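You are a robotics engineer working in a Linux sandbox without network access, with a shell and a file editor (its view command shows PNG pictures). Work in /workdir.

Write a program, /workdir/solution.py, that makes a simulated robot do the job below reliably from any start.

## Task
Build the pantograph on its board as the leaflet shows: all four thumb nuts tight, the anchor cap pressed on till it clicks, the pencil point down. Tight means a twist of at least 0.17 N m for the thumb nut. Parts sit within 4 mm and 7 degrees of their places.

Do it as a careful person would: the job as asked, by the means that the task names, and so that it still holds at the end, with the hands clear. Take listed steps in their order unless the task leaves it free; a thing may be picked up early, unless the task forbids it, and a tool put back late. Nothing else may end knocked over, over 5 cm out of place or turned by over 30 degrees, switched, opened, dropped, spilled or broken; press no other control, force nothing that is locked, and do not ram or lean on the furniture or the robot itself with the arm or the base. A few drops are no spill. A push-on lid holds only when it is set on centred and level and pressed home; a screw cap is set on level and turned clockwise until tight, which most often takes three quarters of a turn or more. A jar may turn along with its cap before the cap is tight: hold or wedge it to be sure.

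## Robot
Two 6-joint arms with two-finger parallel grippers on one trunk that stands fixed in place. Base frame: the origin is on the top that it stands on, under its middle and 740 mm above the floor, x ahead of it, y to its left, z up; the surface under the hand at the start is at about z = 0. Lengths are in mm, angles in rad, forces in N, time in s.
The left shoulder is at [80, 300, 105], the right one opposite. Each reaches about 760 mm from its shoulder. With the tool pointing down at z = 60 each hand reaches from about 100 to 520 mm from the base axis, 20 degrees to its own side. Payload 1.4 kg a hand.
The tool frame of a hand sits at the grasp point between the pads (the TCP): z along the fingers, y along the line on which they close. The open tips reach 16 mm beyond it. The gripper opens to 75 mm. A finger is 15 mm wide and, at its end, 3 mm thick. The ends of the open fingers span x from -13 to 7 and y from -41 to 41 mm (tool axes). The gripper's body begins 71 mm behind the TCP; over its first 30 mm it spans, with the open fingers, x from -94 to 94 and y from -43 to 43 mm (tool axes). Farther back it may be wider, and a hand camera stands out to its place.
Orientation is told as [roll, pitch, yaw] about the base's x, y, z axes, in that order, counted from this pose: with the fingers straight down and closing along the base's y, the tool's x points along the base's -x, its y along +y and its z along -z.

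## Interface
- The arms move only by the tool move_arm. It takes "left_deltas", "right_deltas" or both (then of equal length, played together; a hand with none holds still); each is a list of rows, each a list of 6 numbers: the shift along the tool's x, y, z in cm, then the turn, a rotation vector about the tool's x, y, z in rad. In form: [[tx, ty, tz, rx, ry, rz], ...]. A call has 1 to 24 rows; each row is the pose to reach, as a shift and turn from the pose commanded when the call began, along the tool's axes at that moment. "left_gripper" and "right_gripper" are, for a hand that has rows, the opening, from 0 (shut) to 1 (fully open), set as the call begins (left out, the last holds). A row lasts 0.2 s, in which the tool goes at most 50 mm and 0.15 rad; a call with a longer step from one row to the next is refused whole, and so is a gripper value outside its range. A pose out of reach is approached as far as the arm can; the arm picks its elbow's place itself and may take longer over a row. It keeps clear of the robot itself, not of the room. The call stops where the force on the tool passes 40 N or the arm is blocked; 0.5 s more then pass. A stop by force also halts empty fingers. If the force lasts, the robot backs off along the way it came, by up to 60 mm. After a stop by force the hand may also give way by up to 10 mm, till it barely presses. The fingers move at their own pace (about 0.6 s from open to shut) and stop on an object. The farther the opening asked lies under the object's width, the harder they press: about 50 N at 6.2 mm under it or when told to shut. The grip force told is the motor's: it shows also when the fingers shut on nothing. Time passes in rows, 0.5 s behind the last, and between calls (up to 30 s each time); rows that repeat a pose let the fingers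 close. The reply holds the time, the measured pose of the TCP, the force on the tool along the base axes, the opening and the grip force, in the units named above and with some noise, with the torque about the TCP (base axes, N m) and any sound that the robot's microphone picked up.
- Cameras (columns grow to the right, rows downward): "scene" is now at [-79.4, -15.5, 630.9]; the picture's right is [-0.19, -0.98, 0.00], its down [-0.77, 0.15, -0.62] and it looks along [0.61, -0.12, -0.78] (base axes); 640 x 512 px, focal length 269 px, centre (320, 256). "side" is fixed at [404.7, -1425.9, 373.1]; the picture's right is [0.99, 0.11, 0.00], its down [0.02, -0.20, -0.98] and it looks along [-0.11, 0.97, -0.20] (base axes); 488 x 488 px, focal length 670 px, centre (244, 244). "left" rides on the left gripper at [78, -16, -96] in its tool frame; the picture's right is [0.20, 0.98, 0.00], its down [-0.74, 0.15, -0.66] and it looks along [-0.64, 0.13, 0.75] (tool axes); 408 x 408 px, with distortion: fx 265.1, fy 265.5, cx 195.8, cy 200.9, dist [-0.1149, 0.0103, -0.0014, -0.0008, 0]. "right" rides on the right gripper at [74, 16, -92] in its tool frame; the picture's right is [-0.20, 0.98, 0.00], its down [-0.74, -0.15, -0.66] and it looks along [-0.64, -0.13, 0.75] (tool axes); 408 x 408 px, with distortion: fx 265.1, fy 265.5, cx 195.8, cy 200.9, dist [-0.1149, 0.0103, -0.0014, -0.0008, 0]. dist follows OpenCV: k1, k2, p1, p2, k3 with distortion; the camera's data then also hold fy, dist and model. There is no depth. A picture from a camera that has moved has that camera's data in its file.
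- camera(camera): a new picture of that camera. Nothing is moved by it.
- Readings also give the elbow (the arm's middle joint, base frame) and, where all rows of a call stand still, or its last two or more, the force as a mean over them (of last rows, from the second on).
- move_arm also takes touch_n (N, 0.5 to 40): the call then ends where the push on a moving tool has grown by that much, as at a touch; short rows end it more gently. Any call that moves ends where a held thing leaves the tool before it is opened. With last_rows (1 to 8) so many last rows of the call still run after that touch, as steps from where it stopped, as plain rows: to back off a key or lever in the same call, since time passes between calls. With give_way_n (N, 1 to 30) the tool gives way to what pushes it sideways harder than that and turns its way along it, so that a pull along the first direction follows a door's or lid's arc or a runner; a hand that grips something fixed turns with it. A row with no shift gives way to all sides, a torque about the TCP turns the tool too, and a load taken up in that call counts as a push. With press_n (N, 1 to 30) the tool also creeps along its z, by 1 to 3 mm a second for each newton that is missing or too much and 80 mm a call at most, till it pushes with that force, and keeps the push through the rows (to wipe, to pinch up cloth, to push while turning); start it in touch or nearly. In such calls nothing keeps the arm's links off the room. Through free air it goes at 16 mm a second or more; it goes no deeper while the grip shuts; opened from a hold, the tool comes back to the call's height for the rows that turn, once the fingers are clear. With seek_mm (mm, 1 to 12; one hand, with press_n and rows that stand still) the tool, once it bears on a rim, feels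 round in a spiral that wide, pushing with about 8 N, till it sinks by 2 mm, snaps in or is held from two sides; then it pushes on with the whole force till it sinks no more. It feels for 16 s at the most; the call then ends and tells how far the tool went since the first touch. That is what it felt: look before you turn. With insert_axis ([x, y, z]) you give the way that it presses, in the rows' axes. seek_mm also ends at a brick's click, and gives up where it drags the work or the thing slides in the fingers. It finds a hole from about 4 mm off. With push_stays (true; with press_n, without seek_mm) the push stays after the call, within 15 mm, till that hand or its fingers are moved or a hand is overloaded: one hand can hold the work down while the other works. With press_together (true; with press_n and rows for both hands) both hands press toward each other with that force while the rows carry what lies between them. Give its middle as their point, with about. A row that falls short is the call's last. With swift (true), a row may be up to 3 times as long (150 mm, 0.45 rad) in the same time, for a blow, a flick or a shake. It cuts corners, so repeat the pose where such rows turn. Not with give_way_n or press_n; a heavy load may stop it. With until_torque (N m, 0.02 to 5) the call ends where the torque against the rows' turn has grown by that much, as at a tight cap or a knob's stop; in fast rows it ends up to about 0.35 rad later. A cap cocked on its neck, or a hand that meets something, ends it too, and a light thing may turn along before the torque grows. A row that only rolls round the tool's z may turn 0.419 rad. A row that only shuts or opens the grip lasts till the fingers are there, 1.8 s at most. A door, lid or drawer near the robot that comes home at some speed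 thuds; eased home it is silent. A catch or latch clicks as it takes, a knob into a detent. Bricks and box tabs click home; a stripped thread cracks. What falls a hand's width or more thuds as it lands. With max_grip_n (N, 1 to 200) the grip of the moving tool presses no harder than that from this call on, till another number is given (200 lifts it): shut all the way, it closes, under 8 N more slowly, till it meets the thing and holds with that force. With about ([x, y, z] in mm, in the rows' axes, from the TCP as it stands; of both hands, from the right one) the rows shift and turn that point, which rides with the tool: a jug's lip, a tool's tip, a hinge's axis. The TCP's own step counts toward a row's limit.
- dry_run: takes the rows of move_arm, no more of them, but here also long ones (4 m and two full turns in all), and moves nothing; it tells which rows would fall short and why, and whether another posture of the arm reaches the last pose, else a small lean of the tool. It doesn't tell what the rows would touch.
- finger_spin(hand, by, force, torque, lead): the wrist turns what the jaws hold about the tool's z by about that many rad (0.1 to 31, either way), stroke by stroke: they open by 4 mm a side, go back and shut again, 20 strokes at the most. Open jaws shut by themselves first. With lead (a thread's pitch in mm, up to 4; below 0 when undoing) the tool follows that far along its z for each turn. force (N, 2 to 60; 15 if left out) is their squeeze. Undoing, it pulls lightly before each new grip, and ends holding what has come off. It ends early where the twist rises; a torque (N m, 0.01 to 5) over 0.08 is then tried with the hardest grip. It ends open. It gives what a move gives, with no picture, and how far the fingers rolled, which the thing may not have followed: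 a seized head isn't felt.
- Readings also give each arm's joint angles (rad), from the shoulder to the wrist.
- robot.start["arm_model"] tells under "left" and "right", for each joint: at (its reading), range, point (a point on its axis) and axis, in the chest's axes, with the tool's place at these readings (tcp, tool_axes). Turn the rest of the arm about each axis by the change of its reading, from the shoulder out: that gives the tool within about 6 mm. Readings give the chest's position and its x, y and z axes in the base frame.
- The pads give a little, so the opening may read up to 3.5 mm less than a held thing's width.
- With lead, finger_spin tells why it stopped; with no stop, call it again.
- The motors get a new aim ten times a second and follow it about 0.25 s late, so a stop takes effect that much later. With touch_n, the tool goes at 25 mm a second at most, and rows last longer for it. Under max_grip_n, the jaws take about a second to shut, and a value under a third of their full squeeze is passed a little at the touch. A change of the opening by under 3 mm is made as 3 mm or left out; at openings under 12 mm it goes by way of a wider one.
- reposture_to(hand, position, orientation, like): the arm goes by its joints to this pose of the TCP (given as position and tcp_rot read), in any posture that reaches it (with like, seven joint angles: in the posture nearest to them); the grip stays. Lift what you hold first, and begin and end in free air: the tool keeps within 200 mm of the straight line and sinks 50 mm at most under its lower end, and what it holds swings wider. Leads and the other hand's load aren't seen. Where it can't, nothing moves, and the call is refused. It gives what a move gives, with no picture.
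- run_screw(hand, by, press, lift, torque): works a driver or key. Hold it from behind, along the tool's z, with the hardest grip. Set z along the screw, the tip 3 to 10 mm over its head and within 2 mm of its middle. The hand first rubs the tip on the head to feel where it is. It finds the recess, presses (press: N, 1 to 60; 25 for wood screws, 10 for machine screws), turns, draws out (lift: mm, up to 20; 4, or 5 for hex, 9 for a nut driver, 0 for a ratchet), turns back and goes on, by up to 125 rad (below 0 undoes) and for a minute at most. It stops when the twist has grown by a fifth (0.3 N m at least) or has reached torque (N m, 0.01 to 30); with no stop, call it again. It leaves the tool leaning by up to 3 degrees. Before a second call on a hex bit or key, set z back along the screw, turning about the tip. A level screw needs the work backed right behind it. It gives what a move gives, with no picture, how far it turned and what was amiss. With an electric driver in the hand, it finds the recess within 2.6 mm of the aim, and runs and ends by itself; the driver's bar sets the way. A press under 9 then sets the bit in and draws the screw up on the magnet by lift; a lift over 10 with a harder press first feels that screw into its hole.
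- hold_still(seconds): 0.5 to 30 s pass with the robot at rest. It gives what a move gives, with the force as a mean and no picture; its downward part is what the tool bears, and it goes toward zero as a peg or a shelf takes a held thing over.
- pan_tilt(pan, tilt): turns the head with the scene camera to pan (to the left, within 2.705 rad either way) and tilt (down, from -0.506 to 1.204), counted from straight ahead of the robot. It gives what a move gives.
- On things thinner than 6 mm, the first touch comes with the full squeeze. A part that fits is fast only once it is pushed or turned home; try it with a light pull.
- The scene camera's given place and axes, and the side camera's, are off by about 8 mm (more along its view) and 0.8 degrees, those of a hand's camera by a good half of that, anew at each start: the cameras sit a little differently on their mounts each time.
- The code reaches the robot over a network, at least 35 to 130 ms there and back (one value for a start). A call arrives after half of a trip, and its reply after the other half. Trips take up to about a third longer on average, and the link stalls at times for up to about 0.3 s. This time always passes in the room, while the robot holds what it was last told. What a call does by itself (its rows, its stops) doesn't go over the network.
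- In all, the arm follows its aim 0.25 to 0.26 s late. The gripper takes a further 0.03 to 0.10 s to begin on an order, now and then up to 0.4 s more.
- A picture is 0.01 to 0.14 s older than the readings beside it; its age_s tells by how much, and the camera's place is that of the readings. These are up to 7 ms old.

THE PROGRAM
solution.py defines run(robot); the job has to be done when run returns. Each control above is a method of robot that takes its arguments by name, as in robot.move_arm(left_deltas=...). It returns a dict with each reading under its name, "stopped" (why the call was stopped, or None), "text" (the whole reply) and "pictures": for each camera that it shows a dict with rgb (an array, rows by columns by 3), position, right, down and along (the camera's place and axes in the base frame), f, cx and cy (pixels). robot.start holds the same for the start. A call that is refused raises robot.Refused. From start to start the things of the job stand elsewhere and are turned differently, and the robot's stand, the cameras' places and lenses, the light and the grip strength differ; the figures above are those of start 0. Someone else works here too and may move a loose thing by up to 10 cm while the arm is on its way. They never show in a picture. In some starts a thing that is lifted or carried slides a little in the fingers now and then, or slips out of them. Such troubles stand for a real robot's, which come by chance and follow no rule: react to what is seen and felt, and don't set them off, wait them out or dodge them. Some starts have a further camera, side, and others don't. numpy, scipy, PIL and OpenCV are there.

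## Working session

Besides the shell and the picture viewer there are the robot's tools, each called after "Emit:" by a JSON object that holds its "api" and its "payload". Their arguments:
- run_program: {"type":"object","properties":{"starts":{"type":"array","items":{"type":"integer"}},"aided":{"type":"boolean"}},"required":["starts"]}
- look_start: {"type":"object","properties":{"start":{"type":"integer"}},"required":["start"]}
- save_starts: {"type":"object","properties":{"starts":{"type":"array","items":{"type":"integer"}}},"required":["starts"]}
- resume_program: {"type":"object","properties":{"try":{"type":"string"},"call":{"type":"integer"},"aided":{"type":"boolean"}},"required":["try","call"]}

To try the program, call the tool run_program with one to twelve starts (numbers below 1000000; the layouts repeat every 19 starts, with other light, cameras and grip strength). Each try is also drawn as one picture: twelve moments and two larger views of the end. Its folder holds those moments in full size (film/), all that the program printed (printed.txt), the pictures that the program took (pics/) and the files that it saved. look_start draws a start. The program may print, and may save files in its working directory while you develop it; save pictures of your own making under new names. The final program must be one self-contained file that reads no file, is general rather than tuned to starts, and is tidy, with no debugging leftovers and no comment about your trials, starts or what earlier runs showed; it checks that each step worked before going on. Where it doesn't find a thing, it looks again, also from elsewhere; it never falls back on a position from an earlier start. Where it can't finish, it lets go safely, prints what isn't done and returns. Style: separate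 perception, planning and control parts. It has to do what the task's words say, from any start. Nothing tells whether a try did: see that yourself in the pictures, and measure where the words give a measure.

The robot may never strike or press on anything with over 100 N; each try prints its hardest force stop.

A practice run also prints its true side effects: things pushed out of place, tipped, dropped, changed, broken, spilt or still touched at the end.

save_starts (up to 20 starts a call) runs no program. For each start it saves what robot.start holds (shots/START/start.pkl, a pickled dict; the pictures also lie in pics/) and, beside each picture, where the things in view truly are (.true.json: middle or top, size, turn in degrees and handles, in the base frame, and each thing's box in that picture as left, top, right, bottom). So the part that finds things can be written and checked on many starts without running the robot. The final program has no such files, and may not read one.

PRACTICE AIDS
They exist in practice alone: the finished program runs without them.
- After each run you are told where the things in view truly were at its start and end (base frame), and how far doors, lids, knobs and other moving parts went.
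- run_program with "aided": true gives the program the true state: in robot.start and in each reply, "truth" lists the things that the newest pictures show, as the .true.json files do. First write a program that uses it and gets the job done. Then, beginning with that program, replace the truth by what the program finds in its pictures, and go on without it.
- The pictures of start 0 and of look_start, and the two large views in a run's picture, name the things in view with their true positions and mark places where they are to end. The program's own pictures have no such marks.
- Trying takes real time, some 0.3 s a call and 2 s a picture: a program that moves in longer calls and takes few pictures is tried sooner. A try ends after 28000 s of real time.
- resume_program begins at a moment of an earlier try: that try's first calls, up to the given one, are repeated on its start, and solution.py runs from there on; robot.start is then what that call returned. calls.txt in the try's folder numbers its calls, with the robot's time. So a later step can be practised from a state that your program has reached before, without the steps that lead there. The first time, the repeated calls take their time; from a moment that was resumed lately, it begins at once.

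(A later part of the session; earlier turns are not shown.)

```bash
cd /workdir; head -c 14000 runs/041_start79/log.txt
```

```text
  16.5 c8 found pencil 0.55 (array([ 358.09, -177.14,    4.  ]), np.float64(5.630376657345402e-05))
  16.5 c8 found socket bar 0.79 (array([319.09, 550.41,  26.  ]), np.float64(0.0))
  16.5 c8 found plain long bar 0.90 (array([376.11, 552.89,  26.  ]), np.float64(0.0))
  16.5 c8 found short bar 0.77 (array([264.54, 547.93,  26.  ]), np.float64(0.0))
  16.5 c8 found short bar 0.58 (array([210.  , 540.49,  26.  ]), np.float64(0.0))
  16.5 c8 found tracer pivot 0.68 (array([ 279.48, -226.23,   12.9 ]), np.float64(0.0))
  16.5 c8 found black pivot 0.42 (array([ 284.5 , -168.42,   12.9 ]), np.float64(0.0))
  16.5 c8 found black pivot 0.34 (array([297.07, -57.82,  12.9 ]), np.float64(0.0))
  16.5 c8 found black pivot 0.32 (array([ 264.27, -631.67,   -0.1 ]), np.float64(0.0))
  16.5 c8 found thumb nut 0.93 (array([ 340.71, -261.4 ,   18.  ]), np.float64(0.0))
  16.5 c8 found thumb nut 0.90 (array([ 246.11, -154.35,   18.  ]), np.float64(0.0))
  16.5 c8 found thumb nut 0.90 (array([233.66, -29.87,  18.  ]), np.float64(0.0))
  16.5 c8 found thumb nut 0.45 (array([ 194.6 , -261.63,    0.  ]), np.float64(0.0))
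  16.5 c8 found anchor cap 0.90 (array([ 243.59, -272.11,    0.  ]), np.float64(0.0))
  16.5 c8   look 8 s: board 136 q0.99 d7.7/38; bar_board 90 q0.70 d5.8/24; pivot_board 112 q0.80 d8.7/23; leaflet 97 q0.95 d19.2/16; leaflet 97 q0.95 d19.2/17; leaflet 97 q0.95 d19.2/16; leaflet 97 q0.95 d19.2/17
  30.8 c11   look 11 l: finger 76 q0.90 d3.9/4; finger 78 q0.87 d2.5/4; board 174 q0.98 d15.0/53
  36.3 c13   look 13 l: finger 77 q0.85 d0.0/0; finger 78 q0.57 d0.3/2; board 145 q0.99 d1.1/6
  36.3 c13 found short bar 0.00 False
  48.4 c16   look 16 r: finger 74 q0.69 d6.0/7; finger 76 q0.73 d0.5/4; pivot_board 79 q0.99 d10.9/73
  48.4 c16 found short bar 0.00 False
  48.4 c16 found black pivot 0.00 False
  55.0 c18   look 18 r: finger 76 q0.70 d0.3/2; finger 77 q0.86 d0.1/3; pivot_board 83 q0.98 d1.3/3
  55.0 c18 found short bar 0.00 False
  55.0 c18 found black pivot 0.58 (array([303.35, -62.76,  12.9 ]), np.float64(0.0))
  55.0 c18 CHECKPOINT 18 cpu 15
  60.8 c20   look 20 r: finger 79 q0.84 d0.1/1; finger 78 q0.85 d0.1/1; pivot_board 54 q0.95 d2.3/6
  60.8 c20   guesses 12 False 0.97 S0 z13 [((0.87), 0.83)] | 0.97 S0 z13 [((0.87), 0.83)] | 0.91 S0 z13 [((0.78), 0.8)] | 0.89 S0 z18 [((0.74), 0.8)]
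  67.8 c22   look 22 r: finger 79 q0.81 d0.1/1; finger 76 q0.75 d0.1/1; pivot_board 70 q0.91 d0.5/3
  67.8 c22   guesses 12 False 0.97 S0 z13 [((0.87), 0.83), ((0.89), 0.82)] | 0.97 S0 z12 [((0.87), 0.83), ((0.88), 0.82)] | 0.91 S0 z12 [((0.78), 0.8), ((0.79), 0.79)] | 0.88 S0 z14 [((0.74), 0.8), ((0.88), 0.83)]
  67.8 c22 ADOPTED black pivot true-est [-0.2  1.3] low 13.0/13.0 tilt 0/0
  67.8 c22 found short bar 0.00 False
  67.8 c22 found anchor cap 0.00 False
  67.8 c22 PLAN black pivot cost 4.1 take 2.5 direct 4.1 left final grip [ 3.21  1.85 37.23] lean 16 q [-1.29  0.87 -0.62 -0.39  0.25 -1.95] [-0.43  0.26  0.36 -0.36  0.14 -0.51]
 103.4 c31   look 31 l: black_pivot 29 q0.89 d0.3/23; finger 74 q0.91 d0.1/2; finger 64 q0.82 d0.1/4; pivot_board 40 q0.63 d7.9/8; !pivot_board 219 q0.43 d11.5/7; !pivot_board 219 q0.45 d11.3/12
 103.4 c31 drift 1.1
 106.0 c33   look 33 l: black_pivot 34 q0.81 d4.6/54; finger 80 q0.83 d0.1/2; finger 75 q0.88 d0.2/3; pivot_board 33 q0.91 d1.0/3; !black_pivot 29 q0.49 d0.8/12; !black_pivot 29 q0.49 d0.8/12; !black_pivot 29 q0.55 d1.9/12
 109.1 c35 drift 1.2
 111.2 c37   look 37 l: !finger 80 q0.40 d0.1/2; finger 73 q0.78 d0.2/3; pivot_board 23 q0.83 d0.4/1; !black_pivot 20 q0.37 d1.2/7; !black_pivot 19 q0.33 d1.0/5; !black_pivot 19 q0.49 d2.4/4
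 113.8 c40   look 40 l: !finger 80 q0.46 d0.1/2; finger 65 q0.82 d0.2/3; pivot_board 23 q0.71 d1.2/3; !black_pivot 21 q0.15 d0.4/3
 113.8 c40 before grip true-est [-0.1  0.8] low 13.0/12.8 tilt 0/0
 116.1 c42 gripped 4.7 59.7
 116.1 c42 in hand [ 1.02 -0.51 -1.18  5.21  0.5  -7.37]
 118.1 c44   look 44 l: pivot_board 36 q0.73 d0.9/3; !black_pivot 26 q0.54 d2.4/98; !black_pivot 24 q0.51 d2.3/79; black_pivot 26 q0.62 d3.3/108
 118.1 c44 grip check [ 0.58  0.31  0.2  -0.55 -0.78 -2.63] true-est [-0.1  2.7] low 36.0/35.6 tilt 0/0
 126.4 c48   look 48 l: board 121 q0.99 d1.8/4; !black_pivot 14 q0.40 d1.9/25; !black_pivot 12 q0.32 d2.0/37; !black_pivot 12 q0.40 d2.3/71
 126.4 c48 grip check [ 0.2   0.12 -0.39 -0.16  0.4   0.16] true-est [ 2.3 -2.9] low 48.0/51.3 tilt 0/1
 128.9 c50   look 50 l: board 108 q0.99 d0.9/1
 128.9 c50 offset [-0.41 -1.33 14.48 -2.68 -4.12  2.72] true-est [ 1.8 -2.7] low 22.0/25.5 tilt 1/0
 128.9 c50 line up [  3.19  -1.23   0.    -6.88 -26.74  -3.02]
 130.2 c51 line up [-0.72  0.78  0.    3.22 -5.89 -1.91]
 131.4 c53   look 53 l: board 101 q0.99 d0.3/1
 131.4 c53 offset [  1.75   2.89  14.92  19.99 -16.11   1.78] true-est [ 1.7 -2.9] low 22.0/25.8 tilt 2/1
 131.4 c53 line up [-1.04  0.66  0.    3.33 -4.83 -2.11]
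 132.7 c55   look 55 l: board 101 q0.99 d0.1/0
 132.7 c55 offset [  1.54   2.51  14.92  18.79 -15.46   1.87] true-est [ 1.1 -3.1] low 23.0/25.8 tilt 2/1
 132.7 c55 line up [-0.64  0.46  0.    2.71 -6.12 -2.19]
 134.0 c57   look 57 l: board 102 q0.99 d0.1/1
 134.0 c57 offset [  1.32   2.14  15.12  17.31 -14.42   2.48] true-est [ 1.5 -2.3] low 23.0/26.0 tilt 2/1
 134.0 c57 line up [-0.2   0.23  0.    1.31 -8.58 -2.81]
 136.2 c58 sunk 1.5
 136.2 c59   look 59 l: board 101 q0.99 d1.2/4
 136.2 c59 offset [ -0.24   0.47  11.97 -23.34  11.96   1.33] true-est [ 1.9 -2.5] low 20.0/22.9 tilt 1/2
 138.2 c60 sunk 3.5
 138.2 c61   look 61 l: board 88 q0.99 d0.3/2
 138.2 c61 offset [ -2.78  -1.48   3.75 -66.32  41.79  -0.58] true-est [ 2.5 -2.7] low 11.0/14.2 tilt 4/4
 138.2 c61 NOT IN black pivot
 141.1 c63 MOVED black pivot [ -3.37  -3.02  -6.43 -13.68  75.75 235.82]
 141.1 c63   look 63 l: board 123 q0.99 d0.3/1; !black_pivot 13 q0.32 d2.0/22; !black_pivot 16 q0.31 d2.0/40; black_pivot 27 q0.75 d7.3/279; black_pivot 30 q0.67 d2.8/10
 141.1 c63 grip check [ -2.25  -2.04  -5.44 -39.57 101.26 276.14] true-est [ 4.5 -4.6] low 47.0/44.6 tilt 4/11
 147.5 c66   look 66 l: board 115 q0.99 d0.7/1
 147.5 c66 offset [-1.46 -0.62 13.62 -7.82 -1.3  11.14] true-est [ 2.2 -2.8] low 26.0/24.6 tilt 7/0
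 147.5 c66 line up [  2.28  -2.23   0.    -8.28 -28.37 -11.43]
 149.0 c67 line up [ 0.35 -0.16  1.28  0.61 -1.65 -2.78]
 150.2 c69   look 69 l: board 109 q0.99 d0.2/1
 150.2 c69 offset [  1.04   1.2   13.11  16.49 -13.34   2.23] true-est [ 1.4 -3.5] low 26.0/24.0 tilt 8/1
 150.2 c69 line up [ 0.13  0.25  0.39  3.51 -0.95 -2.47]
 152.3 c70 sunk 1.5
 152.3 c71   look 71 l: board 104 q0.99 d0.2/1
 152.3 c71 offset [ -0.62  -1.58   5.82 -26.42  11.4    2.38] true-est [ 1.9 -3.8] low 19.0/16.7 tilt 6/2
 153.8 c72 sunk 3.5
 153.8 c73   look 73 l: board 105 q0.99 d0.2/1
 153.8 c73 offset [ -0.89  -1.79   5.93 -38.42  18.77   2.19] true-est [ 2. -3.] low 19.0/16.7 tilt 6/2
 153.8 c73 NOT IN black pivot
 156.6 c75   look 75 l: board 156 q0.93 d0.3/1; !black_pivot 30 q0.16 d1.4/105; !black_pivot 30 q0.16 d1.4/105; !black_pivot 34 q0.51 d8.1/230
 156.6 c75 grip check [-0.   -0.    0.01 -0.06  0.06  0.03] true-est [ 2.4 -3.4] low 53.0/51.3 tilt 6/3
 160.9 c77   look 77 l: board 116 q0.99 d0.6/3
 160.9 c77 offset [ 1.51 -1.41 15.52 -2.6  -4.8  -6.4 ] true-est [ 2.5 -2.6] low 28.0/26.6 tilt 7/0
 160.9 c77 line up [  3.18   0.78   0.    -7.63 -30.67   6.03]
 162.2 c78 line up [ -1.21   1.08   0.   -10.39  -8.67  -4.23]
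 163.6 c79 line up [-0.02  0.84  0.54 -0.63  3.84 -2.07]
 164.7 c81   look 81 l: board 112 q0.99 d0.2/1
 164.7 c81 offset [  1.54   1.21  13.06  20.27 -11.42   1.46] true-est [ 2.2 -2.2] low 26.0/24.0 tilt 8/1
 164.7 c81 line up [-0.19  0.52  0.44 -2.31  4.51 -1.6 ]
 166.0 c83   look 83 l: board 111 q0.99 d0.4/1
 166.0 c83 offset [ 0.68  1.12 13.22 20.3  -8.52  0.76] true-est [ 1.5 -3. ] low 26.0/24.1 tilt 8/1
 166.0 c83 line up [ 0.18 -0.31  0.28 -5.44  3.   -0.89]
 168.1 c84 sunk 1.5
 168.1 c85   look 85 l: board 107 q0.99 d0.2/1
 168.1 c85 offset [ -1.65  -1.3    5.84 -16.31  22.25   0.4 ] true-est [ 3.  -3.4] low 19.0/16.7 tilt 6/2
 169.5 c86 sunk 3.5
 169.5 c87   look 87 l: board 107 q0.96 d0.1/0
 169.5 c87 offset [ -1.84  -1.37   5.93 -25.66  29.82   0.15] true-est [ 3.  -3.6] low 19.0/16.7 tilt 5/2
 169.5 c87 NOT IN black pivot
 172.4 c89 MOVED black pivot [ -4.6   -1.88  -7.32 -70.   188.38  58.36]
 172.4 c89   look 89 l: board 132 q0.99 d0.2/1; !black_pivot 31 q0.38 d2.3/235; !black_pivot 31 q0.35 d2.4/243; black_pivot 37 q0.74 d10.3/261; black_pivot 37 q0.79 d1.6/78
 172.4 c89 grip check [  -4.87   -0.82   -6.39  -63.2   239.61 -181.99] true-est [ 3.8 -5.7] low 53.0/42.6 tilt 5/16
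 179.2 c92   look 92 l: board 164 q0.89 d1.7/4
 179.2 c92 offset [ 0.49 -2.18 14.4  -9.63  2.39  1.07] true-est [ 1.7 -1.2] low 33.0/25.4 tilt 21/1
 179.2 c92 line up [  4.12  -0.5    0.   -11.96 -34.16  -1.24]
 180.7 c93 line up [ 0.48  0.02  0.   -2.17 -2.18 -0.71]
 181.8 c95   look 95 l: board 156 q0.90 d0.2/1
 181.8 c95 offset [ 0.42  1.24 13.72 20.48 -2.09 -0.09] true-est [ 0.5 -0.8] low 33.0/24.6 tilt 22/1
 181.8 c95 line up [ 0.47  0.04  0.   -1.77 -1.59 -0.05]
 183.1 c97   look 97 l: board 155 q0.89 d0.1/0
 183.1 c97 offset [ 0.44  1.26 13.7  20.7  -2.03  0.08] true-est [ 0.5 -0.8] low 33.0/24.6 tilt 22/1
 183.1 c97 line up [ 0.45  0.07  0.   -1.77 -1.27 -0.23]
 184.3 c99   look 99 l: board 152 q0.90 d0.2/0
 184.3 c99 offset [ 0.44  1.67 13.67 22.05 -2.03 -0.03] true-est [ 1.1 -0.7] low 33.0/24.6 tilt 22/1
 184.3 c99 line up [ 0.03  0.13  0.   -1.52  0.22 -0.12]
 186.4 c100 sunk 1.5
 186.4 c101   look 101 l: board 148 q0.87 d0.4/1
 186.4 c101 offset [ -0.74  -4.28  -0.06 -44.99   8.49   0.68] true-est [ 2.3 -1.6] low 19.0/10.6 tilt 20/3
 186.4 c101 NOT IN black pivot
 189.7 c103 MOVED black pivot [   8.88    4.88    8.64  110.61 -205.38  -26.72]
 189.7 c103   look 103 l: board 173 q0.90 d0.5/0; !black_pivot 36 q0.08 d0.4/10; !black_pivot 36 q0.08 d0.4/10; black_pivot 18 q0.95 d13.2/236; black_pivot 18 q0.95 d1.8/13
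 189.7 c103 grip check [  10.21    5.8     6.05  107.72 -206.03   -7.3 ] true-est [-1.8  7.6] low 59.0/55.6 tilt 20/12
 197.7 c106   look 106 l: board 119 q0.99 d0.7/3
 197.7 c106 offset [-1.25 -0.14 15.9   2.7  -4.13 11.26] true-est [1.  4.5] low 31.0/27.0 tilt 9/0
 197.7 c106 line up [  1.73  -2.38   0.   -10.95 -30.62 -11.7 ]
 199.2 c107 line up [ 1.02 -1.16  0.    4.12 -0.47 -7.51]
 200.3 c108 line up [ 0.63 -0.36  0.    8.83  1.61 -8.05]
 201.5 c110   look 110 l: board 121 q0.99 d0.5/1
 201.5 c110 offset [ 0.12  1.5  14.81 35.78 -3.65  7.24] true-est [0.6 4.4] low 31.0/25.6 tilt 9/2
 201.5 c110 line up [ 0.73 -0.15  0.    9.15  2.5  -7.64]
 202.8 c112   look 112 l: board 121 q0.99 d0.2/1
 202.8 c112 offset [ 0.06  2.1  14.89 38.64 -3.67  7.52] true-est [0.1 4.6] low 31.0/25.7 tilt 9/2
 202.8 c112 line up [ 0.2   0.12  0.   10.6   4.6  -7.93]
 205.0 c113 sunk 1.5
 205.0 c114   look 114 l: board 103 q0.99 d0.3/0
 205.0 c114 offset [  0.18  -2.81   3.6  -20.48  -7.87   8.28] true-est [1.8 4.3] low 19.0/14.5 tilt 9/1
 209.2 c118   look 118 l: board 102 q0.99 d1.0/2; !black_pivot 27 q0.35 d0.8/19
 215.0 c121   look 121 l: board 138 q0.99 d1.7/2; !black_pivot 27 q0.10 d0.8/19
 219.9 c123 SETBACK the bar board is no longer where it was
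 230.6 c129 found short bar 0.47 (array([205.08, 530.45,  26.  ]), np.float64(0.0))
 230.6 c129 found black pivot 0.10 (array([325.79, 691.03,  -0.1 ]), np.float64(0.0))
 230.6 c129 found anchor cap 0.84 (array([ 256.33, -276.91,    0.  ]), np.float64(0.0))
 230.6 c129   look 129 s: board 92 q0.99 d0.7/2; !bar_board 54 q0.15 d2.1/1; !bar_board 70 q0.16 d1.9/1; !bar_board 53 q0.39 d10.8/1; !bar_board 54 q0.15 d2.1/1; !bar_board 70 q0.16 d1.9/1; !bar_board 53 q0.39 d10.8/2; board 136 q0.99 d0.9/1; bar_board 65 q0.57 d1.1/2; pivot_board 103 q0.85 d0.6/1
 233.6 c131 found short bar 0.00 False
 233.6 c131 found black pivot 0.17 (array([ 413.42, -214.61,   -0.1 ]), np.float64(0.0))
 233.6 c131   look 131 s: board 139 q0.99 d1.3/1; !bar_board 22 q0.42 d1.1/4; pivot_board 100 q0.83 d1.3/2; bar_board 22 q0.88 d11.1/4
 237.5 c133 found pencil 0.30 (array([ 365.52, -183.37,    4.  ]), np.float64(0.000577250751568215))
 237.5 c133 found short bar 0.00 (array([202.57, 533.19,  26.  ]), np.float64(0.0))
 237.5 c133   look 133 s: board 150 q0.99 d0.5/1; !bar_board 65 q0.49 d1.6/5; pivot_board 81 q0.85 d1.3/2; bar_board 65 q0.66 d9.2/4
 237.5 c133 DONE pivot in the left pocket 1
 237.5 c133 CHECKPOINT 133 cpu 36
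 247.5 c136   look 136 r: finger 80 q0.83 d0.0/1; finger 78 q0.86 d0.0/1; pivot_board 46 q0.96 d1.0/1; board 28 q0.82 d1.0/2
 247.5 c136   guesses 12 False 1.00 S0 z13 [((0.89), 0.86)] | 0.95 S0 z13 [((0.81), 0.84)] | 0.91 S0 z13 [((0.75), 0.83)] | 0.90 S0 z18 [((0.74), 0.82)]
 254.8 c138   look 138 r: finger 76 q0.79 d0.0/1; finger 80 q0.74 d0.0/0; pivot_board 50 q0.98 d1.7/5; board 66 q0.88 d0.6/2
 254.8 c138   guesses 12 False 0.99 S0 z13 [((0.89), 0.86), ((0.9), 0.83)] | 0.91 S1 z13 [((0.81), 0.84), ((0.73), 0.8)] | 0.91 S1 z13 [((0.75), 0.83), ((0.76), 0.8)] | 0.89 S0 z14 [((0.73), 0.82), ((0.91), 0.84)]
 254.8 c138 ADOPTED black pivot true-est [-1.   0.2] low 13.0/13.0 tilt 0/0
 254.8 c138 found short bar 0.00 False
 254.8 c138 PLAN black pivot cost 1.1 take 0.8 direct 1.1 left final grip [ 0.  0. 36.] lean -0 q [-1.07  0.72 -0.45 -0.28 -0.03 -1.33] [-0.34  0.35  0.15 -0.5  -0.03  0.16]
 293.8 c148   look 148 l: black_pivot 29 q0.91 d0.2/3; !pivot_board 72 q0.53 d1.0/2; !pivot_board 244 q0.37 d1.8/2; !pivot_board 243 q0.46 d1.8/14; board 20 q0.73 d1.9/1
 293.8 c148 drift 1.1
 296.4 c150   look 150 l: black_pivot 28 q0.70 d2.1/31; black_pivot 28 q0.70 d2.1/31; black_pivot 28 q0.75 d2.0/69; pivot_board 69 q0.70 d1.0/2; !pivot_board 228 q0.42 d1.1/3; !pivot_board 230 q0.48 d2.2/17; black_pivot 29 q0.74 d0.2/8
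 297.9 c151 drift 1.2
 299.9 c153   look 153 l: pivot_board 65 q0.65 d0.7/2; !pivot_board 213 q0.39 d0.7/1; !pivot_board 223 q0.48 d1.0/16; black_pivot 23 q0.73 d0.2/2
 299.9 c154   look 154 l: pivot_board 64 q0.64 d0.0/0; !pivot_board 212 q
```

```bash
cd /workdir; cat src/a_geometry.py src/b_shapes.py src/c_world.py
```

```text
"""Builds the pantograph of the leaflet with two soft-jointed arms and their hand cameras.

Lengths are in mm and angles in rad. A pose is a 4x4 matrix; a twist is a shift and a rotation vector.
"""
import contextlib
import functools
import itertools

import cv2
import numpy as np
from scipy.optimize import lsq_linear
from scipy.spatial import ConvexHull
from scipy.spatial.transform import Rotation


class Setback(Exception):
    """A step went otherwise than planned."""


class OutOfReach(Setback):
    """An arm was told a pose that it may not take."""


# ======================================================================================================
# Geometry
# ======================================================================================================

X, Y, Z = np.eye(3)
MRAD = 1e-3
DEG = np.pi / 180


def shift(x=0.0, y=0.0, z=0.0):
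    pose = np.eye(4)
    pose[:3, 3] = x, y, z
    return pose


def turn(vector):
    pose = np.eye(4)
    pose[:3, :3] = cv2.Rodrigues(np.array(vector, float))[0]
    return pose


def pose_of(twist):
    return shift(*twist[:3]) @ turn(twist[3:])


def twist_of(pose):
    return np.r_[pose[:3, 3], Rotation.from_matrix(pose[:3, :3]).as_rotvec()]


def inverse(pose):
    back = np.eye(4)
    back[:3, :3] = pose[:3, :3].T
    back[:3, 3] = -pose[:3, 3] @ pose[:3, :3]
    return back


def carry(pose, points):
    return np.asarray(points, float) @ pose[:3, :3].T + pose[:3, 3]


def place_of(pose):
    return pose[:3, 3].copy()


def yaw_of(pose):
    return np.arctan2(pose[1, 0], pose[0, 0])


def adjoint(pose):
    """Takes a twist from the pose's own axes to those that the pose is given in."""
    rotation = pose[:3, :3]
    return np.block([[rotation, np.cross(pose[:3, 3], rotation.T).T], [np.zeros((3, 3)), rotation]])


def unit(vectors):
    return vectors / (np.linalg.norm(vectors, axis=-1, keepdims=True) + 1e-12)


def wrap(angle, period=2 * np.pi):
    return (angle + period / 2) % period - period / 2


def tilt_of(pose):
    return np.arccos(np.clip(pose[2, 2], -1, 1))


def about(point, pose):
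    """The same movement as the pose, made about this point."""
    return shift(*point) @ pose @ shift(*-np.asarray(point))


def apart(a, b):
    """The distance between two points as seen from above."""
    return np.linalg.norm((np.asarray(a)[..., :2] - np.asarray(b)[..., :2]), axis=-1)


def spread(*sigmas):
    return np.diag(np.square(np.array(sigmas, float)))


# ======================================================================================================
# Kinematics. Joints: base, shoulder, elbow, wrist pitch, wrist side, roll; at zero the upper arm is
# upright and the tool points down.
# ======================================================================================================

HANDS = ('left', 'right')
SIDE = {'left': 1, 'right': -1}
DOWN = np.diag([-1.0, 1.0, -1.0, 1.0])
JOINT_AXES = (Z, Y, Y, Y, X, Z)
LINKS = ((20, 0, 0), (0, 0, 264.05), (245, 0, 59.95), (0, 0, -73.95), (0, 0, 0), (-44, 0, -166.3))
JOINT_LOW = np.array([-2.5, -1.5, -1.536, -3.1, -1.53, -2.059])
JOINT_HIGH = np.array([2.5, 2.05, 1.483, -0.035, 1.53, 2.059])
STRAIGHT_ELBOW = -0.9


def arm_base(hand):
    return np.array([60.0, 300.0 * SIDE[hand], 105.0])


def links(hand, joints):
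    """The pose of each link at its joint, and last that of the flange."""
    pose = shift(*arm_base(hand))
    for angle, axis, link in zip(joints, JOINT_AXES, LINKS):
        pose = pose @ turn(axis * angle)
        yield pose
        pose = pose @ shift(*link)
    yield pose


def forward(hand, joints):
    """The tool's pose, and each joint's axis as a twist in the base frame (6x6)."""
    poses, screws = list(links(hand, joints)), []
    for pose, axis in zip(poses, JOINT_AXES):
        (x, y, z), (a, b, c) = pose[:3, 3], pose[:3, :3] @ axis
        screws.append((y * c - z * b, z * a - x * c, x * b - y * a, a, b, c))
    return poses[-1] @ DOWN, np.array(screws).T


def joints_for(hand, tools):
    """The joint angles for poses of the tool; beyond reach, those of the arm stretched toward it."""
    flange = tools @ DOWN
    x, y, z = np.moveaxis(flange[..., :3, 3] - flange[..., :3, :3] @ LINKS[5] - arm_base(hand), -1, 0)
    base = np.arctan2(y, x)
    cos, sin = np.cos(base)[..., None], np.sin(base)[..., None]
    ahead, across = cos * flange[..., 0, :] + sin * flange[..., 1, :], cos * flange[..., 1, :] - sin * flange[..., 0, :]
    pitch = np.arctan2(ahead[..., 2], flange[..., 2, 2])
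    out, up = np.hypot(x, y) - LINKS[0][0] - LINKS[3][2] * np.sin(pitch), z - LINKS[3][2] * np.cos(pitch)
    upper, fore, span = LINKS[1][2], np.linalg.norm(LINKS[2]), np.hypot(out, up)
    shoulder = np.arctan2(out, up) - np.arccos(np.clip((upper ** 2 + span ** 2 - fore ** 2) / (2 * upper * span), -1, 1))
    forearm = (np.arctan2(out - upper * np.sin(shoulder), up - upper * np.cos(shoulder))
               - np.arctan2(LINKS[2][0], LINKS[2][2]))
    return np.stack([base, shoulder, forearm - shoulder, pitch - forearm,
                     -np.arcsin(np.clip(across[..., 2], -1, 1)), np.arctan2(across[..., 0], across[..., 1])], -1)


def joint_margin(joints):
    """How far the joints are from their stops, and the elbow from being nearly straight."""
    return np.minimum(np.minimum(joints - JOINT_LOW, JOINT_HIGH - joints).min(-1), (joints[..., 2] - STRAIGHT_ELBOW) / 2)


def read_pose(reply, hand):
    pose = shift(*reply[hand + '_position'])
    pose[:3, :3] = Rotation.from_euler('xyz', reply[hand + '_tcp_rot']).as_matrix()
    return pose @ DOWN


# ======================================================================================================
# What the things look like: convex solids with a colour each
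# ======================================================================================================

# Lightness, redness and yellowness, as logarithms against the grey of the table. Brass may glare and show white.
TONES = {
    'table': (0, 0, 0), 'walnut': (0, 0.27, 0.22), 'walnut pocket': (-0.6, 0.27, 0.22), 'ring': (0, 0.72, 0.15),
    'pine': (0.3, 0.12, 0.22), 'pine pocket': (-0.1, 0.14, 0.25), 'beech': (0.25, 0.24, 0.24),
    'hole': (-0.8, 0.25, 0.3), 'brass': (-0.1, 0.22, 0.85), 'black': (-0.9, 0, 0), 'red': (-0.4, 0.85, 0.05),
    'blue': (-0.3, -0.65, -0.4), 'steel': (0, 0, 0), 'paper': (0.8, 0, 0), 'gripper': (-0.7, 0, 0),
}
MATERIALS = list(TONES)
TONE_TABLE = np.array([TONES[name] for name in MATERIALS], float)
GLARE_TABLE = np.array([(0.7, 0, 0.22) if name == 'brass' else TONES[name] for name in MATERIALS], float)
TONE_OF_RGB = np.array([[1 / 3, 1 / 3, 1 / 3], [1, -1, 0], [0, 1, -1]])
TONE_TRUST = np.array([0.3, 1.0, 1.0])

BOARD_TOP, POCKET_FLOOR = 20.0, 11.0
PINE_TOP = 18.0
HEAD_HEIGHT, PIVOT_HEIGHT = 18.0, 42.0
SEAT = POCKET_FLOOR + HEAD_HEIGHT
BAR_PITCH, BAR_WIDTH, BAR_THICKNESS = 95.0, 22.0, 8.0
NUT_RADIUS, NUT_HEIGHT, NUT_COLLAR = 12.5, 14.0, 5.0
CAP_RADIUS, CAP_HEIGHT = 9.0, 18.0
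PENCIL_RADIUS, PENCIL_LENGTH = 5.5, 80.0
ANCHOR_TOP = 46.0
RAIL_TOP = 26.0

# The joints of the linkage on the board: x runs along its long side to the right, y away from the robot.
HALF = BAR_PITCH / np.sqrt(2)
SITES = {'left': (-HALF, 5), 'top': (0, 5 + HALF), 'right': (HALF, 5), 'tracer': (0, 5 - HALF),
         'anchor': (-2 * HALF, 5 - HALF), 'pencil': (2 * HALF, 5 - HALF)}
JOINT_SITES = ('left', 'top', 'right', 'tracer')
TRAY_POCKETS = [(x, 5) for x in (-84, -28, 28, 84)]
TRAY_PEGS = [(x, -70) for x in (-84, -28, 28, 84)] + [(-28, 76)]
TUBE_SITE, TUBE_FLOOR, TUBE_TOP = (28, 76), 4.0, 40.0


class Solid:
    """A convex solid, with points along its edges. weight tells how well its outline can be measured."""

    def __init__(self, vertices, material, step=2.0, weight=1.0, flat=False):
        self.vertices = np.array(vertices, float)
        self.material, self.weight, self.flat = MATERIALS.index(material), weight, flat
        hull = ConvexHull(self.vertices)
        self.planes = hull.equations[np.unique(hull.equations.round(3) + 0.0, axis=0, return_index=True)[1]]
        self.middle = (self.vertices.min(0) + self.vertices.max(0)) / 2
        self.radius = np.linalg.norm(self.vertices - self.middle, axis=1).max()
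        rows = []
        for face, neighbours in enumerate(hull.neighbors):
            for corner, other in enumerate(neighbours):
                first, second = hull.equations[[face, other], :3]
                if other > face and first @ second < 1 - 1e-7:
                    a, b = self.vertices[np.delete(hull.simplices[face], corner)]
                    length = np.linalg.norm(b - a)
                    count = max(1, round(length / step)) if length > 0.3 else 0
                    rows += [(a + (b - a) * (k + 0.5) / count, (b - a) / length, first, second) for k in range(count)]
        self.edges = np.array(rows)
        self.triangles = self.vertices[hull.simplices]


def skin_of(solids, step):
    """Points all over the solids, about a step apart."""
    points = []
    for a, b, c in np.vstack([solid.triangles for solid in solids]):
        count = int(max(np.linalg.norm([b - a, c - a, c - b], axis=1)) / step * 1.5) + 1
        points += [a + (b - a) * i / count + (c - a) * j / count for i in range(count + 1) for j in range(count + 1 - i)]
    points = np.array(points)[np.unique(np.round(np.array(points) / step), axis=0, return_index=True)[1]]
    return np.vstack([points] + [solid.vertices for solid in solids])


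def ring(radius, z, sides=24, at=(0, 0), phase=0.0):
    angles = phase + np.arange(sides) * 2 * np.pi / sides
    return np.c_[at[0] + radius * np.cos(angles), at[1] + radius * np.sin(angles), np.full(sides, z)]


def lathe(profile, material, sides=24, at=(0, 0), phase=0.0, **options):
    return Solid(np.vstack([ring(radius, z, sides, at, phase) for radius, z in profile]), material, **options)


def spot(radius, z, material, sides=16, at=(0, 0), phase=0.0, layer=1, **options):
    """A mark on a flat face."""
    return lathe([(radius, z - 0.03 * layer), (radius, z + 0.03 * layer)], material, sides, at, phase, flat=True,
                 **options)


def box(xs, ys, zs, material, **options):
    return Solid(list(itertools.product(xs, ys, zs)), material, **options)


def hex_pocket(at, top, material):
    return spot(10.6, top, material, 6, at, 30 * DEG, layer=3, weight=0)


def board_solids():
    tracer, anchor = SITES['tracer'], SITES['anchor']
    return [box((-165.2, 165.2), (-105.2, 105.2), (0, BOARD_TOP), 'walnut', step=7),
            box((94.0, 160.6), (-99.5, -28.95), (BOARD_TOP - 0.1, BOARD_TOP + 0.1), 'paper', step=7, flat=True),
            spot(17.1, BOARD_TOP, 'ring', 32, tracer, step=4), spot(13.45, BOARD_TOP, 'walnut', 32, tracer, layer=2, step=4),
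            lathe([(12.8, BOARD_TOP), (12.8, 22), (9, 25)], 'brass', 24, anchor, weight=0),
            lathe([(9, 25), (9, SEAT)], 'brass', 24, anchor, weight=0),
            lathe([(2.9, SEAT), (2.9, ANCHOR_TOP - 1.5), (2, ANCHOR_TOP)], 'brass', 12, anchor, weight=0),
            *[hex_pocket(SITES[site], BOARD_TOP, 'walnut pocket') for site in JOINT_SITES]]


def tray_solids():
    """The board that the small parts come on."""
    return [box((-120, 120), (-110, 110), (0, PINE_TOP), 'pine', step=7),
            lathe([(9.5, PINE_TOP), (9.5, TUBE_TOP)], 'pine', 12, TUBE_SITE, weight=0),
            *[lathe([(2.5, PINE_TOP), (2.5, 24)], 'pine', 6, site, weight=0) for site in TRAY_PEGS],
            *[hex_pocket(site, PINE_TOP, 'pine pocket') for site in TRAY_POCKETS]]


def rack_solids():
    """The board that the bars come on."""
    return [box((-120, 120), (-110, 110), (0, PINE_TOP), 'pine', step=7),
            *[box((x - 4, x + 4), (-100, 100), (PINE_TOP, RAIL_TOP), 'pine', step=7, weight=0) for x in (-35, 35)]]


def leaflet_solids():
    """It leans back on its lower edge."""
    return [Solid([(x, y + thickness, z) for x in (-210, 210) for y, z in ((0, 0), (143, 265)) for thickness in (0, 3)],
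                  'paper', step=12)]


def stand_solids():
    """The head's mast and the arms' feet, and their plates with the room that the robot keeps round them."""
    feet = [arm_base(hand)[:2] for hand in HANDS]
    return [lathe([(70, 0), (70, 60)], 'gripper', 12, (-30, 0), step=50, weight=0),
            lathe([(40, 0), (40, 400)], 'gripper', 12, (-50, 0), step=50, weight=0),
            *[lathe([(56, 0), (56, 110)], 'gripper', 12, foot, step=50, weight=0) for foot in feet],
            *[box((x - 57, x + 57), (y - 165, y + 165), (0, 27), 'gripper', step=50, weight=0) for x, y in feet]]


def pivot_solids(material):
    return [lathe([(9.15, 0.1), (9.15, HEAD_HEIGHT - 0.4)], material, 6, phase=30 * DEG),
            lathe([(2.9, HEAD_HEIGHT - 1), (2.9, PIVOT_HEIGHT - 12)], 'steel', 12, weight=0),
            lathe([(2.9, PIVOT_HEIGHT - 12), (2.9, PIVOT_HEIGHT - 1), (2.2, PIVOT_HEIGHT)], 'steel', 12, weight=0.4)]


def nut_solids():
    """A disc on a narrow collar."""
    return [lathe([(12.1, NUT_COLLAR), (12.1, NUT_HEIGHT)], 'brass', 32),
            lathe([(6, 0), (6, NUT_COLLAR)], 'brass', 16),
            spot(2.4, NUT_HEIGHT, 'hole', 12), spot(2.4, 0, 'hole', 12)]


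def cap_solids():
    return [lathe([(8.7, 0), (8.7, 15), (6.2, 16.8), (2, CAP_HEIGHT)], 'blue'), spot(3.0, 0, 'hole', 12, weight=0.5)]


def pencil_solids():
    return [lathe([(5.2, 12), (5.2, PENCIL_LENGTH - 1), (4.2, PENCIL_LENGTH)], 'black', step=3),
            lathe([(0.5, 0), (5.2, 12)], 'beech', 12, weight=0),
            lathe([(5.3, 61), (5.3, 64)], 'brass', 24, weight=0.5)]


def bar_solids(holes, socket=None):
    ends = [min(holes), max(holes) if socket is None else socket]
    solids = [Solid(np.vstack([ring(BAR_WIDTH / 2, z, 20, (x, 0), 9 * DEG) for x in ends for z in (0, BAR_THICKNESS)]),
                    'beech', step=4)]
    solids += [spot(3.7, z, 'hole', at=(x, 0)) for x in holes for z in (0, BAR_THICKNESS)]
    if socket is not None:
        solids += [lathe([(10.5, BAR_THICKNESS), (10.5, 22)], 'brass', at=(socket, 0), step=3),
                   spot(6.0, 22, 'hole', at=(socket, 0), weight=0)]
    return solids


# Four sections of a finger from its tip up, in tool axes with the jaws shut.
FINGER = np.array([[(6.5, 0, 13.85), (6.5, 2.6, 13.85), (-5.8, 0, 13.85), (-5.8, 1.5, 13.85)],
                   [(6.8, 0.66, -13.4), (6.8, 7.3, -13.4), (-33.4, 0.7, -19.05), (-33.4, 6, -19.05)],
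                   [(6.9, 2.5, -45.4), (6.9, 20.6, -45.4), (-74.3, 1.55, -42.6), (-74.3, 23.2, -42.6)],
                   [(8, 2.5, -64), (8, 30, -64), (-76, 1.55, -64), (-76, 33, -64)]])


def finger_solids(side):
    sections = FINGER * [1, side, 1]
    return [Solid(np.vstack(sections[k:k + 2]), 'gripper', step=step, weight=weight)
            for k, step, weight in ((0, 1.5, 1), (1, 3, 1), (2, 8, 0))]


def palm_solids():
    return [box((-94, 8), (-55, 55), (-100, -64), 'gripper', step=10, weight=0)]


def housing_solids():
    """The gripper's body with its camera, and the wrist, for keeping clear."""
    return [box((-94, 96), (-45, 45), (-125, -70), 'gripper', step=50, weight=0),
            box((-85, 8), (-50, 50), (-85, -62), 'gripper', step=50, weight=0),
            box((-86, -2), (-42, 42), (-250, -125), 'gripper', step=50, weight=0)]


class Kind:
    """What parts of one sort have in common. The first solid is the one that it is known by. turns is how many equal
    ways it can stand (0: round), rests are the tilts in degrees that it stays lying at, and zone tells where it is
    gripped: for a bar the places along it, else from what height to what height."""

    def __init__(self, solids, turns, width, rests, zone):
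        self.solids, self.turns, self.width, self.rests, self.zone = solids, turns, width, rests, zone
        self.is_bar, self.is_pivot = width == BAR_WIDTH, turns == 6
        self.middle = solids[0].middle
        self.colours = list(dict.fromkeys(MATERIALS[solid.material] for solid in solids if solid.weight == 1 and not solid.flat))
        self.skin = skin_of([solid for solid in solids if not solid.flat], 5)
        self.equals = np.array([turn(Z * 2 * np.pi * k / (turns or 24)) for k in range(turns or 24)])

    def lying(self, attitude):
        """The pose with this attitude in which the part touches the plane z = 0 with its middle over the origin."""
        x, y, _ = attitude[:3, :3] @ self.middle
        return shift(-x, -y, -(self.skin @ attitude[2, :3]).min()) @ attitude


KINDS = {
    'black pivot': Kind(pivot_solids('black'), 6, 6, (0, 90), (HEAD_HEIGHT + 2, None)),
    'tracer pivot': Kind(pivot_solids('red'), 6, 6, (0, 90), (HEAD_HEIGHT + 2, None)),
    'plain long bar': Kind(bar_solids((-95, 0, 95)), 2, BAR_WIDTH, (0,), (0, -18, 18, -55, 55, -72, 72)),
    'socket bar': Kind(bar_solids((-95, 0), 95), 1, BAR_WIDTH, (0,), (18, 0, 55, -18, -55, -70)),
    'short bar': Kind(bar_solids((-47.5, 47.5)), 2, BAR_WIDTH, (0,), (0, -15, 15)),
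    'thumb nut': Kind(nut_solids(), 0, 2 * NUT_RADIUS, (0, 90, 180), (3.0, NUT_HEIGHT - 1.8)),
    'anchor cap': Kind(cap_solids(), 0, 2 * CAP_RADIUS, (0, 90), (3.5, CAP_HEIGHT - 2)),
    'pencil': Kind(pencil_solids(), 0, 2 * PENCIL_RADIUS, (90,), (60.0, None)),
}


# ======================================================================================================
# The estimate: where everything is, and how each arm errs, in one Kalman filter
# ======================================================================================================

class Body:
    """A rigid thing. Its pose is counted from its parent: another body, an arm's model or None for the base frame."""

    def __init__(self, name, solids, parent=None, pose=None, slot=None):
        self.name, self.solids, self.parent, self.pose, self.slot = name, solids, parent, pose, slot

    @property
    def known(self):
        return self.pose is not None

    @property
    def kind(self):
        return KINDS[self.name]

    def rides_on(self, other):
        return self.parent is other or (isinstance(self.parent, Body) and self.parent.rides_on(other))


class ArmModel:
    """The true joint angles are the read ones plus an offset, a sag under the arm's weight, a play and a slack
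    that is new with every move. The arm's foot is a little off, too."""
    SAG_JOINTS = (1, 2, 3, 4)
    MASSES = {1: 1.2, 2: 1.0, 3: 0.45, 5: 0.8}
    PLAY = np.array([3.5, 1.6, 1.0, 1.2, 2.1, 1.5]) * MRAD
    MEAN = np.r_[np.array([0, 5, 0, 0, 0, 0, 0.8, 0.6, 11, 8]) * MRAD, -PLAY, np.zeros(6), 0, 0, -1.8, 0, -13 * MRAD, 0]
    SIGMA = np.r_[np.array([22, 14, 20, 30, 22, 35, 1, 3, 6, 4] + [0.6] * 6 + [0.9] * 6) * MRAD, 1.2, 1.8, 1.5, 4 * MRAD, 4 * MRAD, 0]
    SLACK, JOINT_TERMS, FOOT = slice(16, 22), slice(0, 22), slice(22, 28)

    def __init__(self, hand, slot, joints):
        self.hand, self.slot, self.joints = hand, slot, joints
        self.errors, self.play = self.MEAN.copy(), np.zeros(6)
        self.last = None, None

    def gravity(self, joints):
        """The torque of the arm's own weight on each joint, in N m."""
        screws, poses, torque = forward(self.hand, joints)[1], list(links(self.hand, joints)), np.zeros(6)
        for index, mass in self.MASSES.items():
            x, y, _ = carry(poses[index], np.array(LINKS[index]) * 0.5)
            torque[:index + 1] += mass * 9.81e-3 * np.array([0, 0, -1, -y, x, 0]) @ screws[:, :index + 1]
        return torque

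    def terms(self, joints, play):
        return np.c_[np.eye(6), np.diag(self.gravity(joints))[:, self.SAG_JOINTS], np.diag(play), np.eye(6)]

    def true_joints(self, joints):
        return joints + self.terms(joints, self.play) @ self.errors[self.JOINT_TERMS]

    def foot(self):
        base = shift(*arm_base(self.hand))
        return base @ pose_of(self.errors[self.FOOT]) @ inverse(base)

    def tool(self, joints=None):
        """Where the tool truly is when the motors read these angles, or their present ones."""
        joints = self.joints if joints is None else joints
        key = joints.tobytes(), self.play.tobytes(), self.errors.tobytes()
        if key != self.last[0]:
            self.last = key, self.foot() @ forward(self.hand, self.true_joints(joints))[0]
        return self.last[1]

    def sensitivity(self):
        screws = adjoint(self.foot()) @ forward(self.hand, self.true_joints(self.joints))[1]
        return np.c_[screws @ self.terms(self.joints, self.play), adjoint(shift(*arm_base(self.hand)))]

    def joints_to_read(self, tool):
        """What the motors read when the tool truly stands at this pose."""
        true = joints = joints_for(self.hand, inverse(self.foot()) @ tool)
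        for _ in range(2):
            joints = joints + true - self.true_joints(joints)
        return joints

    def joints_roughly(self, tools):
        """The same for many poses at once, with the errors of a usual posture."""
        usual = np.array([0, 0.5, 0.2, -0.7, 0, 0])
        return joints_for(self.hand, inverse(self.foot()) @ tools) + usual - self.true_joints(usual)


class World:
    def __init__(self):
        self.covariance = np.zeros((0, 0))
        self.bodies, self.arms = [], {}

    def reserve(self, covariance):
        start, size = len(self.covariance), len(covariance)
        self.covariance = np.pad(self.covariance, (0, size))
        self.covariance[start:, start:] = covariance
        return slice(start, start + size)

    def add_arm(self, hand, joints):
        self.arms[hand] = ArmModel(hand, self.reserve(np.diag(ArmModel.SIGMA ** 2)), joints)
        return self.arms[hand]

    def add(self, name, solids, parent=None, pose=None, covariance=np.zeros((6, 6))):
        self.bodies.append(Body(name, solids, parent, pose, self.reserve(covariance)))
        return self.bodies[-1]

    def pose(self, body):
        if body is None:
            return np.eye(4)
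        return body.tool() if isinstance(body, ArmModel) else self.pose(body.parent) @ body.pose

    def sensitivity(self, body):
        """How the filter's state moves the body, as a twist in the base frame."""
        if body is None:
            return np.zeros((6, len(self.covariance)))
        if isinstance(body, ArmModel):
            matrix = self.sensitivity(None)
            matrix[:, body.slot] = body.sensitivity()
            return matrix
        matrix = self.sensitivity(body.parent)
        matrix[:, body.slot] += adjoint(self.pose(body))
        return matrix

    def between(self, reference, body):
        """The body's pose from the reference, and how the state moves it along the body's own axes."""
        pose = self.pose(body)
        return (inverse(self.pose(reference)) @ pose,
                adjoint(inverse(pose)) @ (self.sensitivity(body) - self.sensitivity(reference)))

    def put(self, body, parent, pose, covariance):
        """Starts a body's estimate afresh."""
        body.parent, body.pose = parent, pose
        self.covariance[body.slot, :] = self.covariance[:, body.slot] = 0
        self.covariance[body.slot, body.slot] = covariance

    def hand_over(self, body, parent):
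        """From now on the body moves with this parent."""
        body.pose, matrix = self.between(parent, body)
        body.parent = parent
        self.covariance[body.slot, :] = matrix @ self.covariance
        self.covariance[:, body.slot] = self.covariance @ matrix.T

    def restate(self, body, change):
        """Takes other axes for a body that looks the same in them."""
        matrix = adjoint(inverse(change))
        body.pose = body.pose @ change
        self.covariance[body.slot, :] = matrix @ self.covariance[body.slot, :]
        self.covariance[:, body.slot] = self.covariance[:, body.slot] @ matrix.T

    def doubt(self, body, covariance):
        self.covariance[body.slot, body.slot] += covariance

    def arm_moved(self, hand, joints):
        arm = self.arms[hand]
        step = joints - arm.joints
        arm.joints, arm.play = joints, np.clip(arm.play + step / arm.PLAY, -1, 1)
        keep = np.exp(-np.abs(step).sum() - np.minimum(0.04 + np.abs(step) / 0.01, 0.25))
        index = np.arange(arm.slot.start, arm.slot.stop)[arm.SLACK]
        arm.errors[arm.SLACK] *= keep
        self.covariance[index, :] *= keep[:, None]
        self.covariance[:, index] *= keep
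        self.covariance[index, index] += (1 - keep ** 2) * arm.SIGMA[arm.SLACK] ** 2

    def fuse(self, reference, body, seen, information, floor):
        """Takes in a measured pose of the body from the reference; information may lack some directions."""
        step = np.zeros(len(self.covariance))
        for _ in range(3):
            expected, matrix = self.between(reference, body)
            cross = self.covariance @ matrix.T
            gain = cross @ np.linalg.solve(np.eye(6) + information @ (matrix @ cross + floor), information)
            change = gain @ (twist_of(inverse(expected) @ seen) + matrix @ step) - step
            self.nudge(change)
            step += change
            if np.abs(matrix @ change)[3:].max() < 0.01:
                break
        self.covariance -= gain @ cross.T
        self.covariance = (self.covariance + self.covariance.T) / 2

    def nudge(self, change):
        for arm in self.arms.values():
            arm.errors += change[arm.slot]
        for body in self.bodies:
            if body.known and change[body.slot].any():
                body.pose = body.pose @ pose_of(change[body.slot])
```

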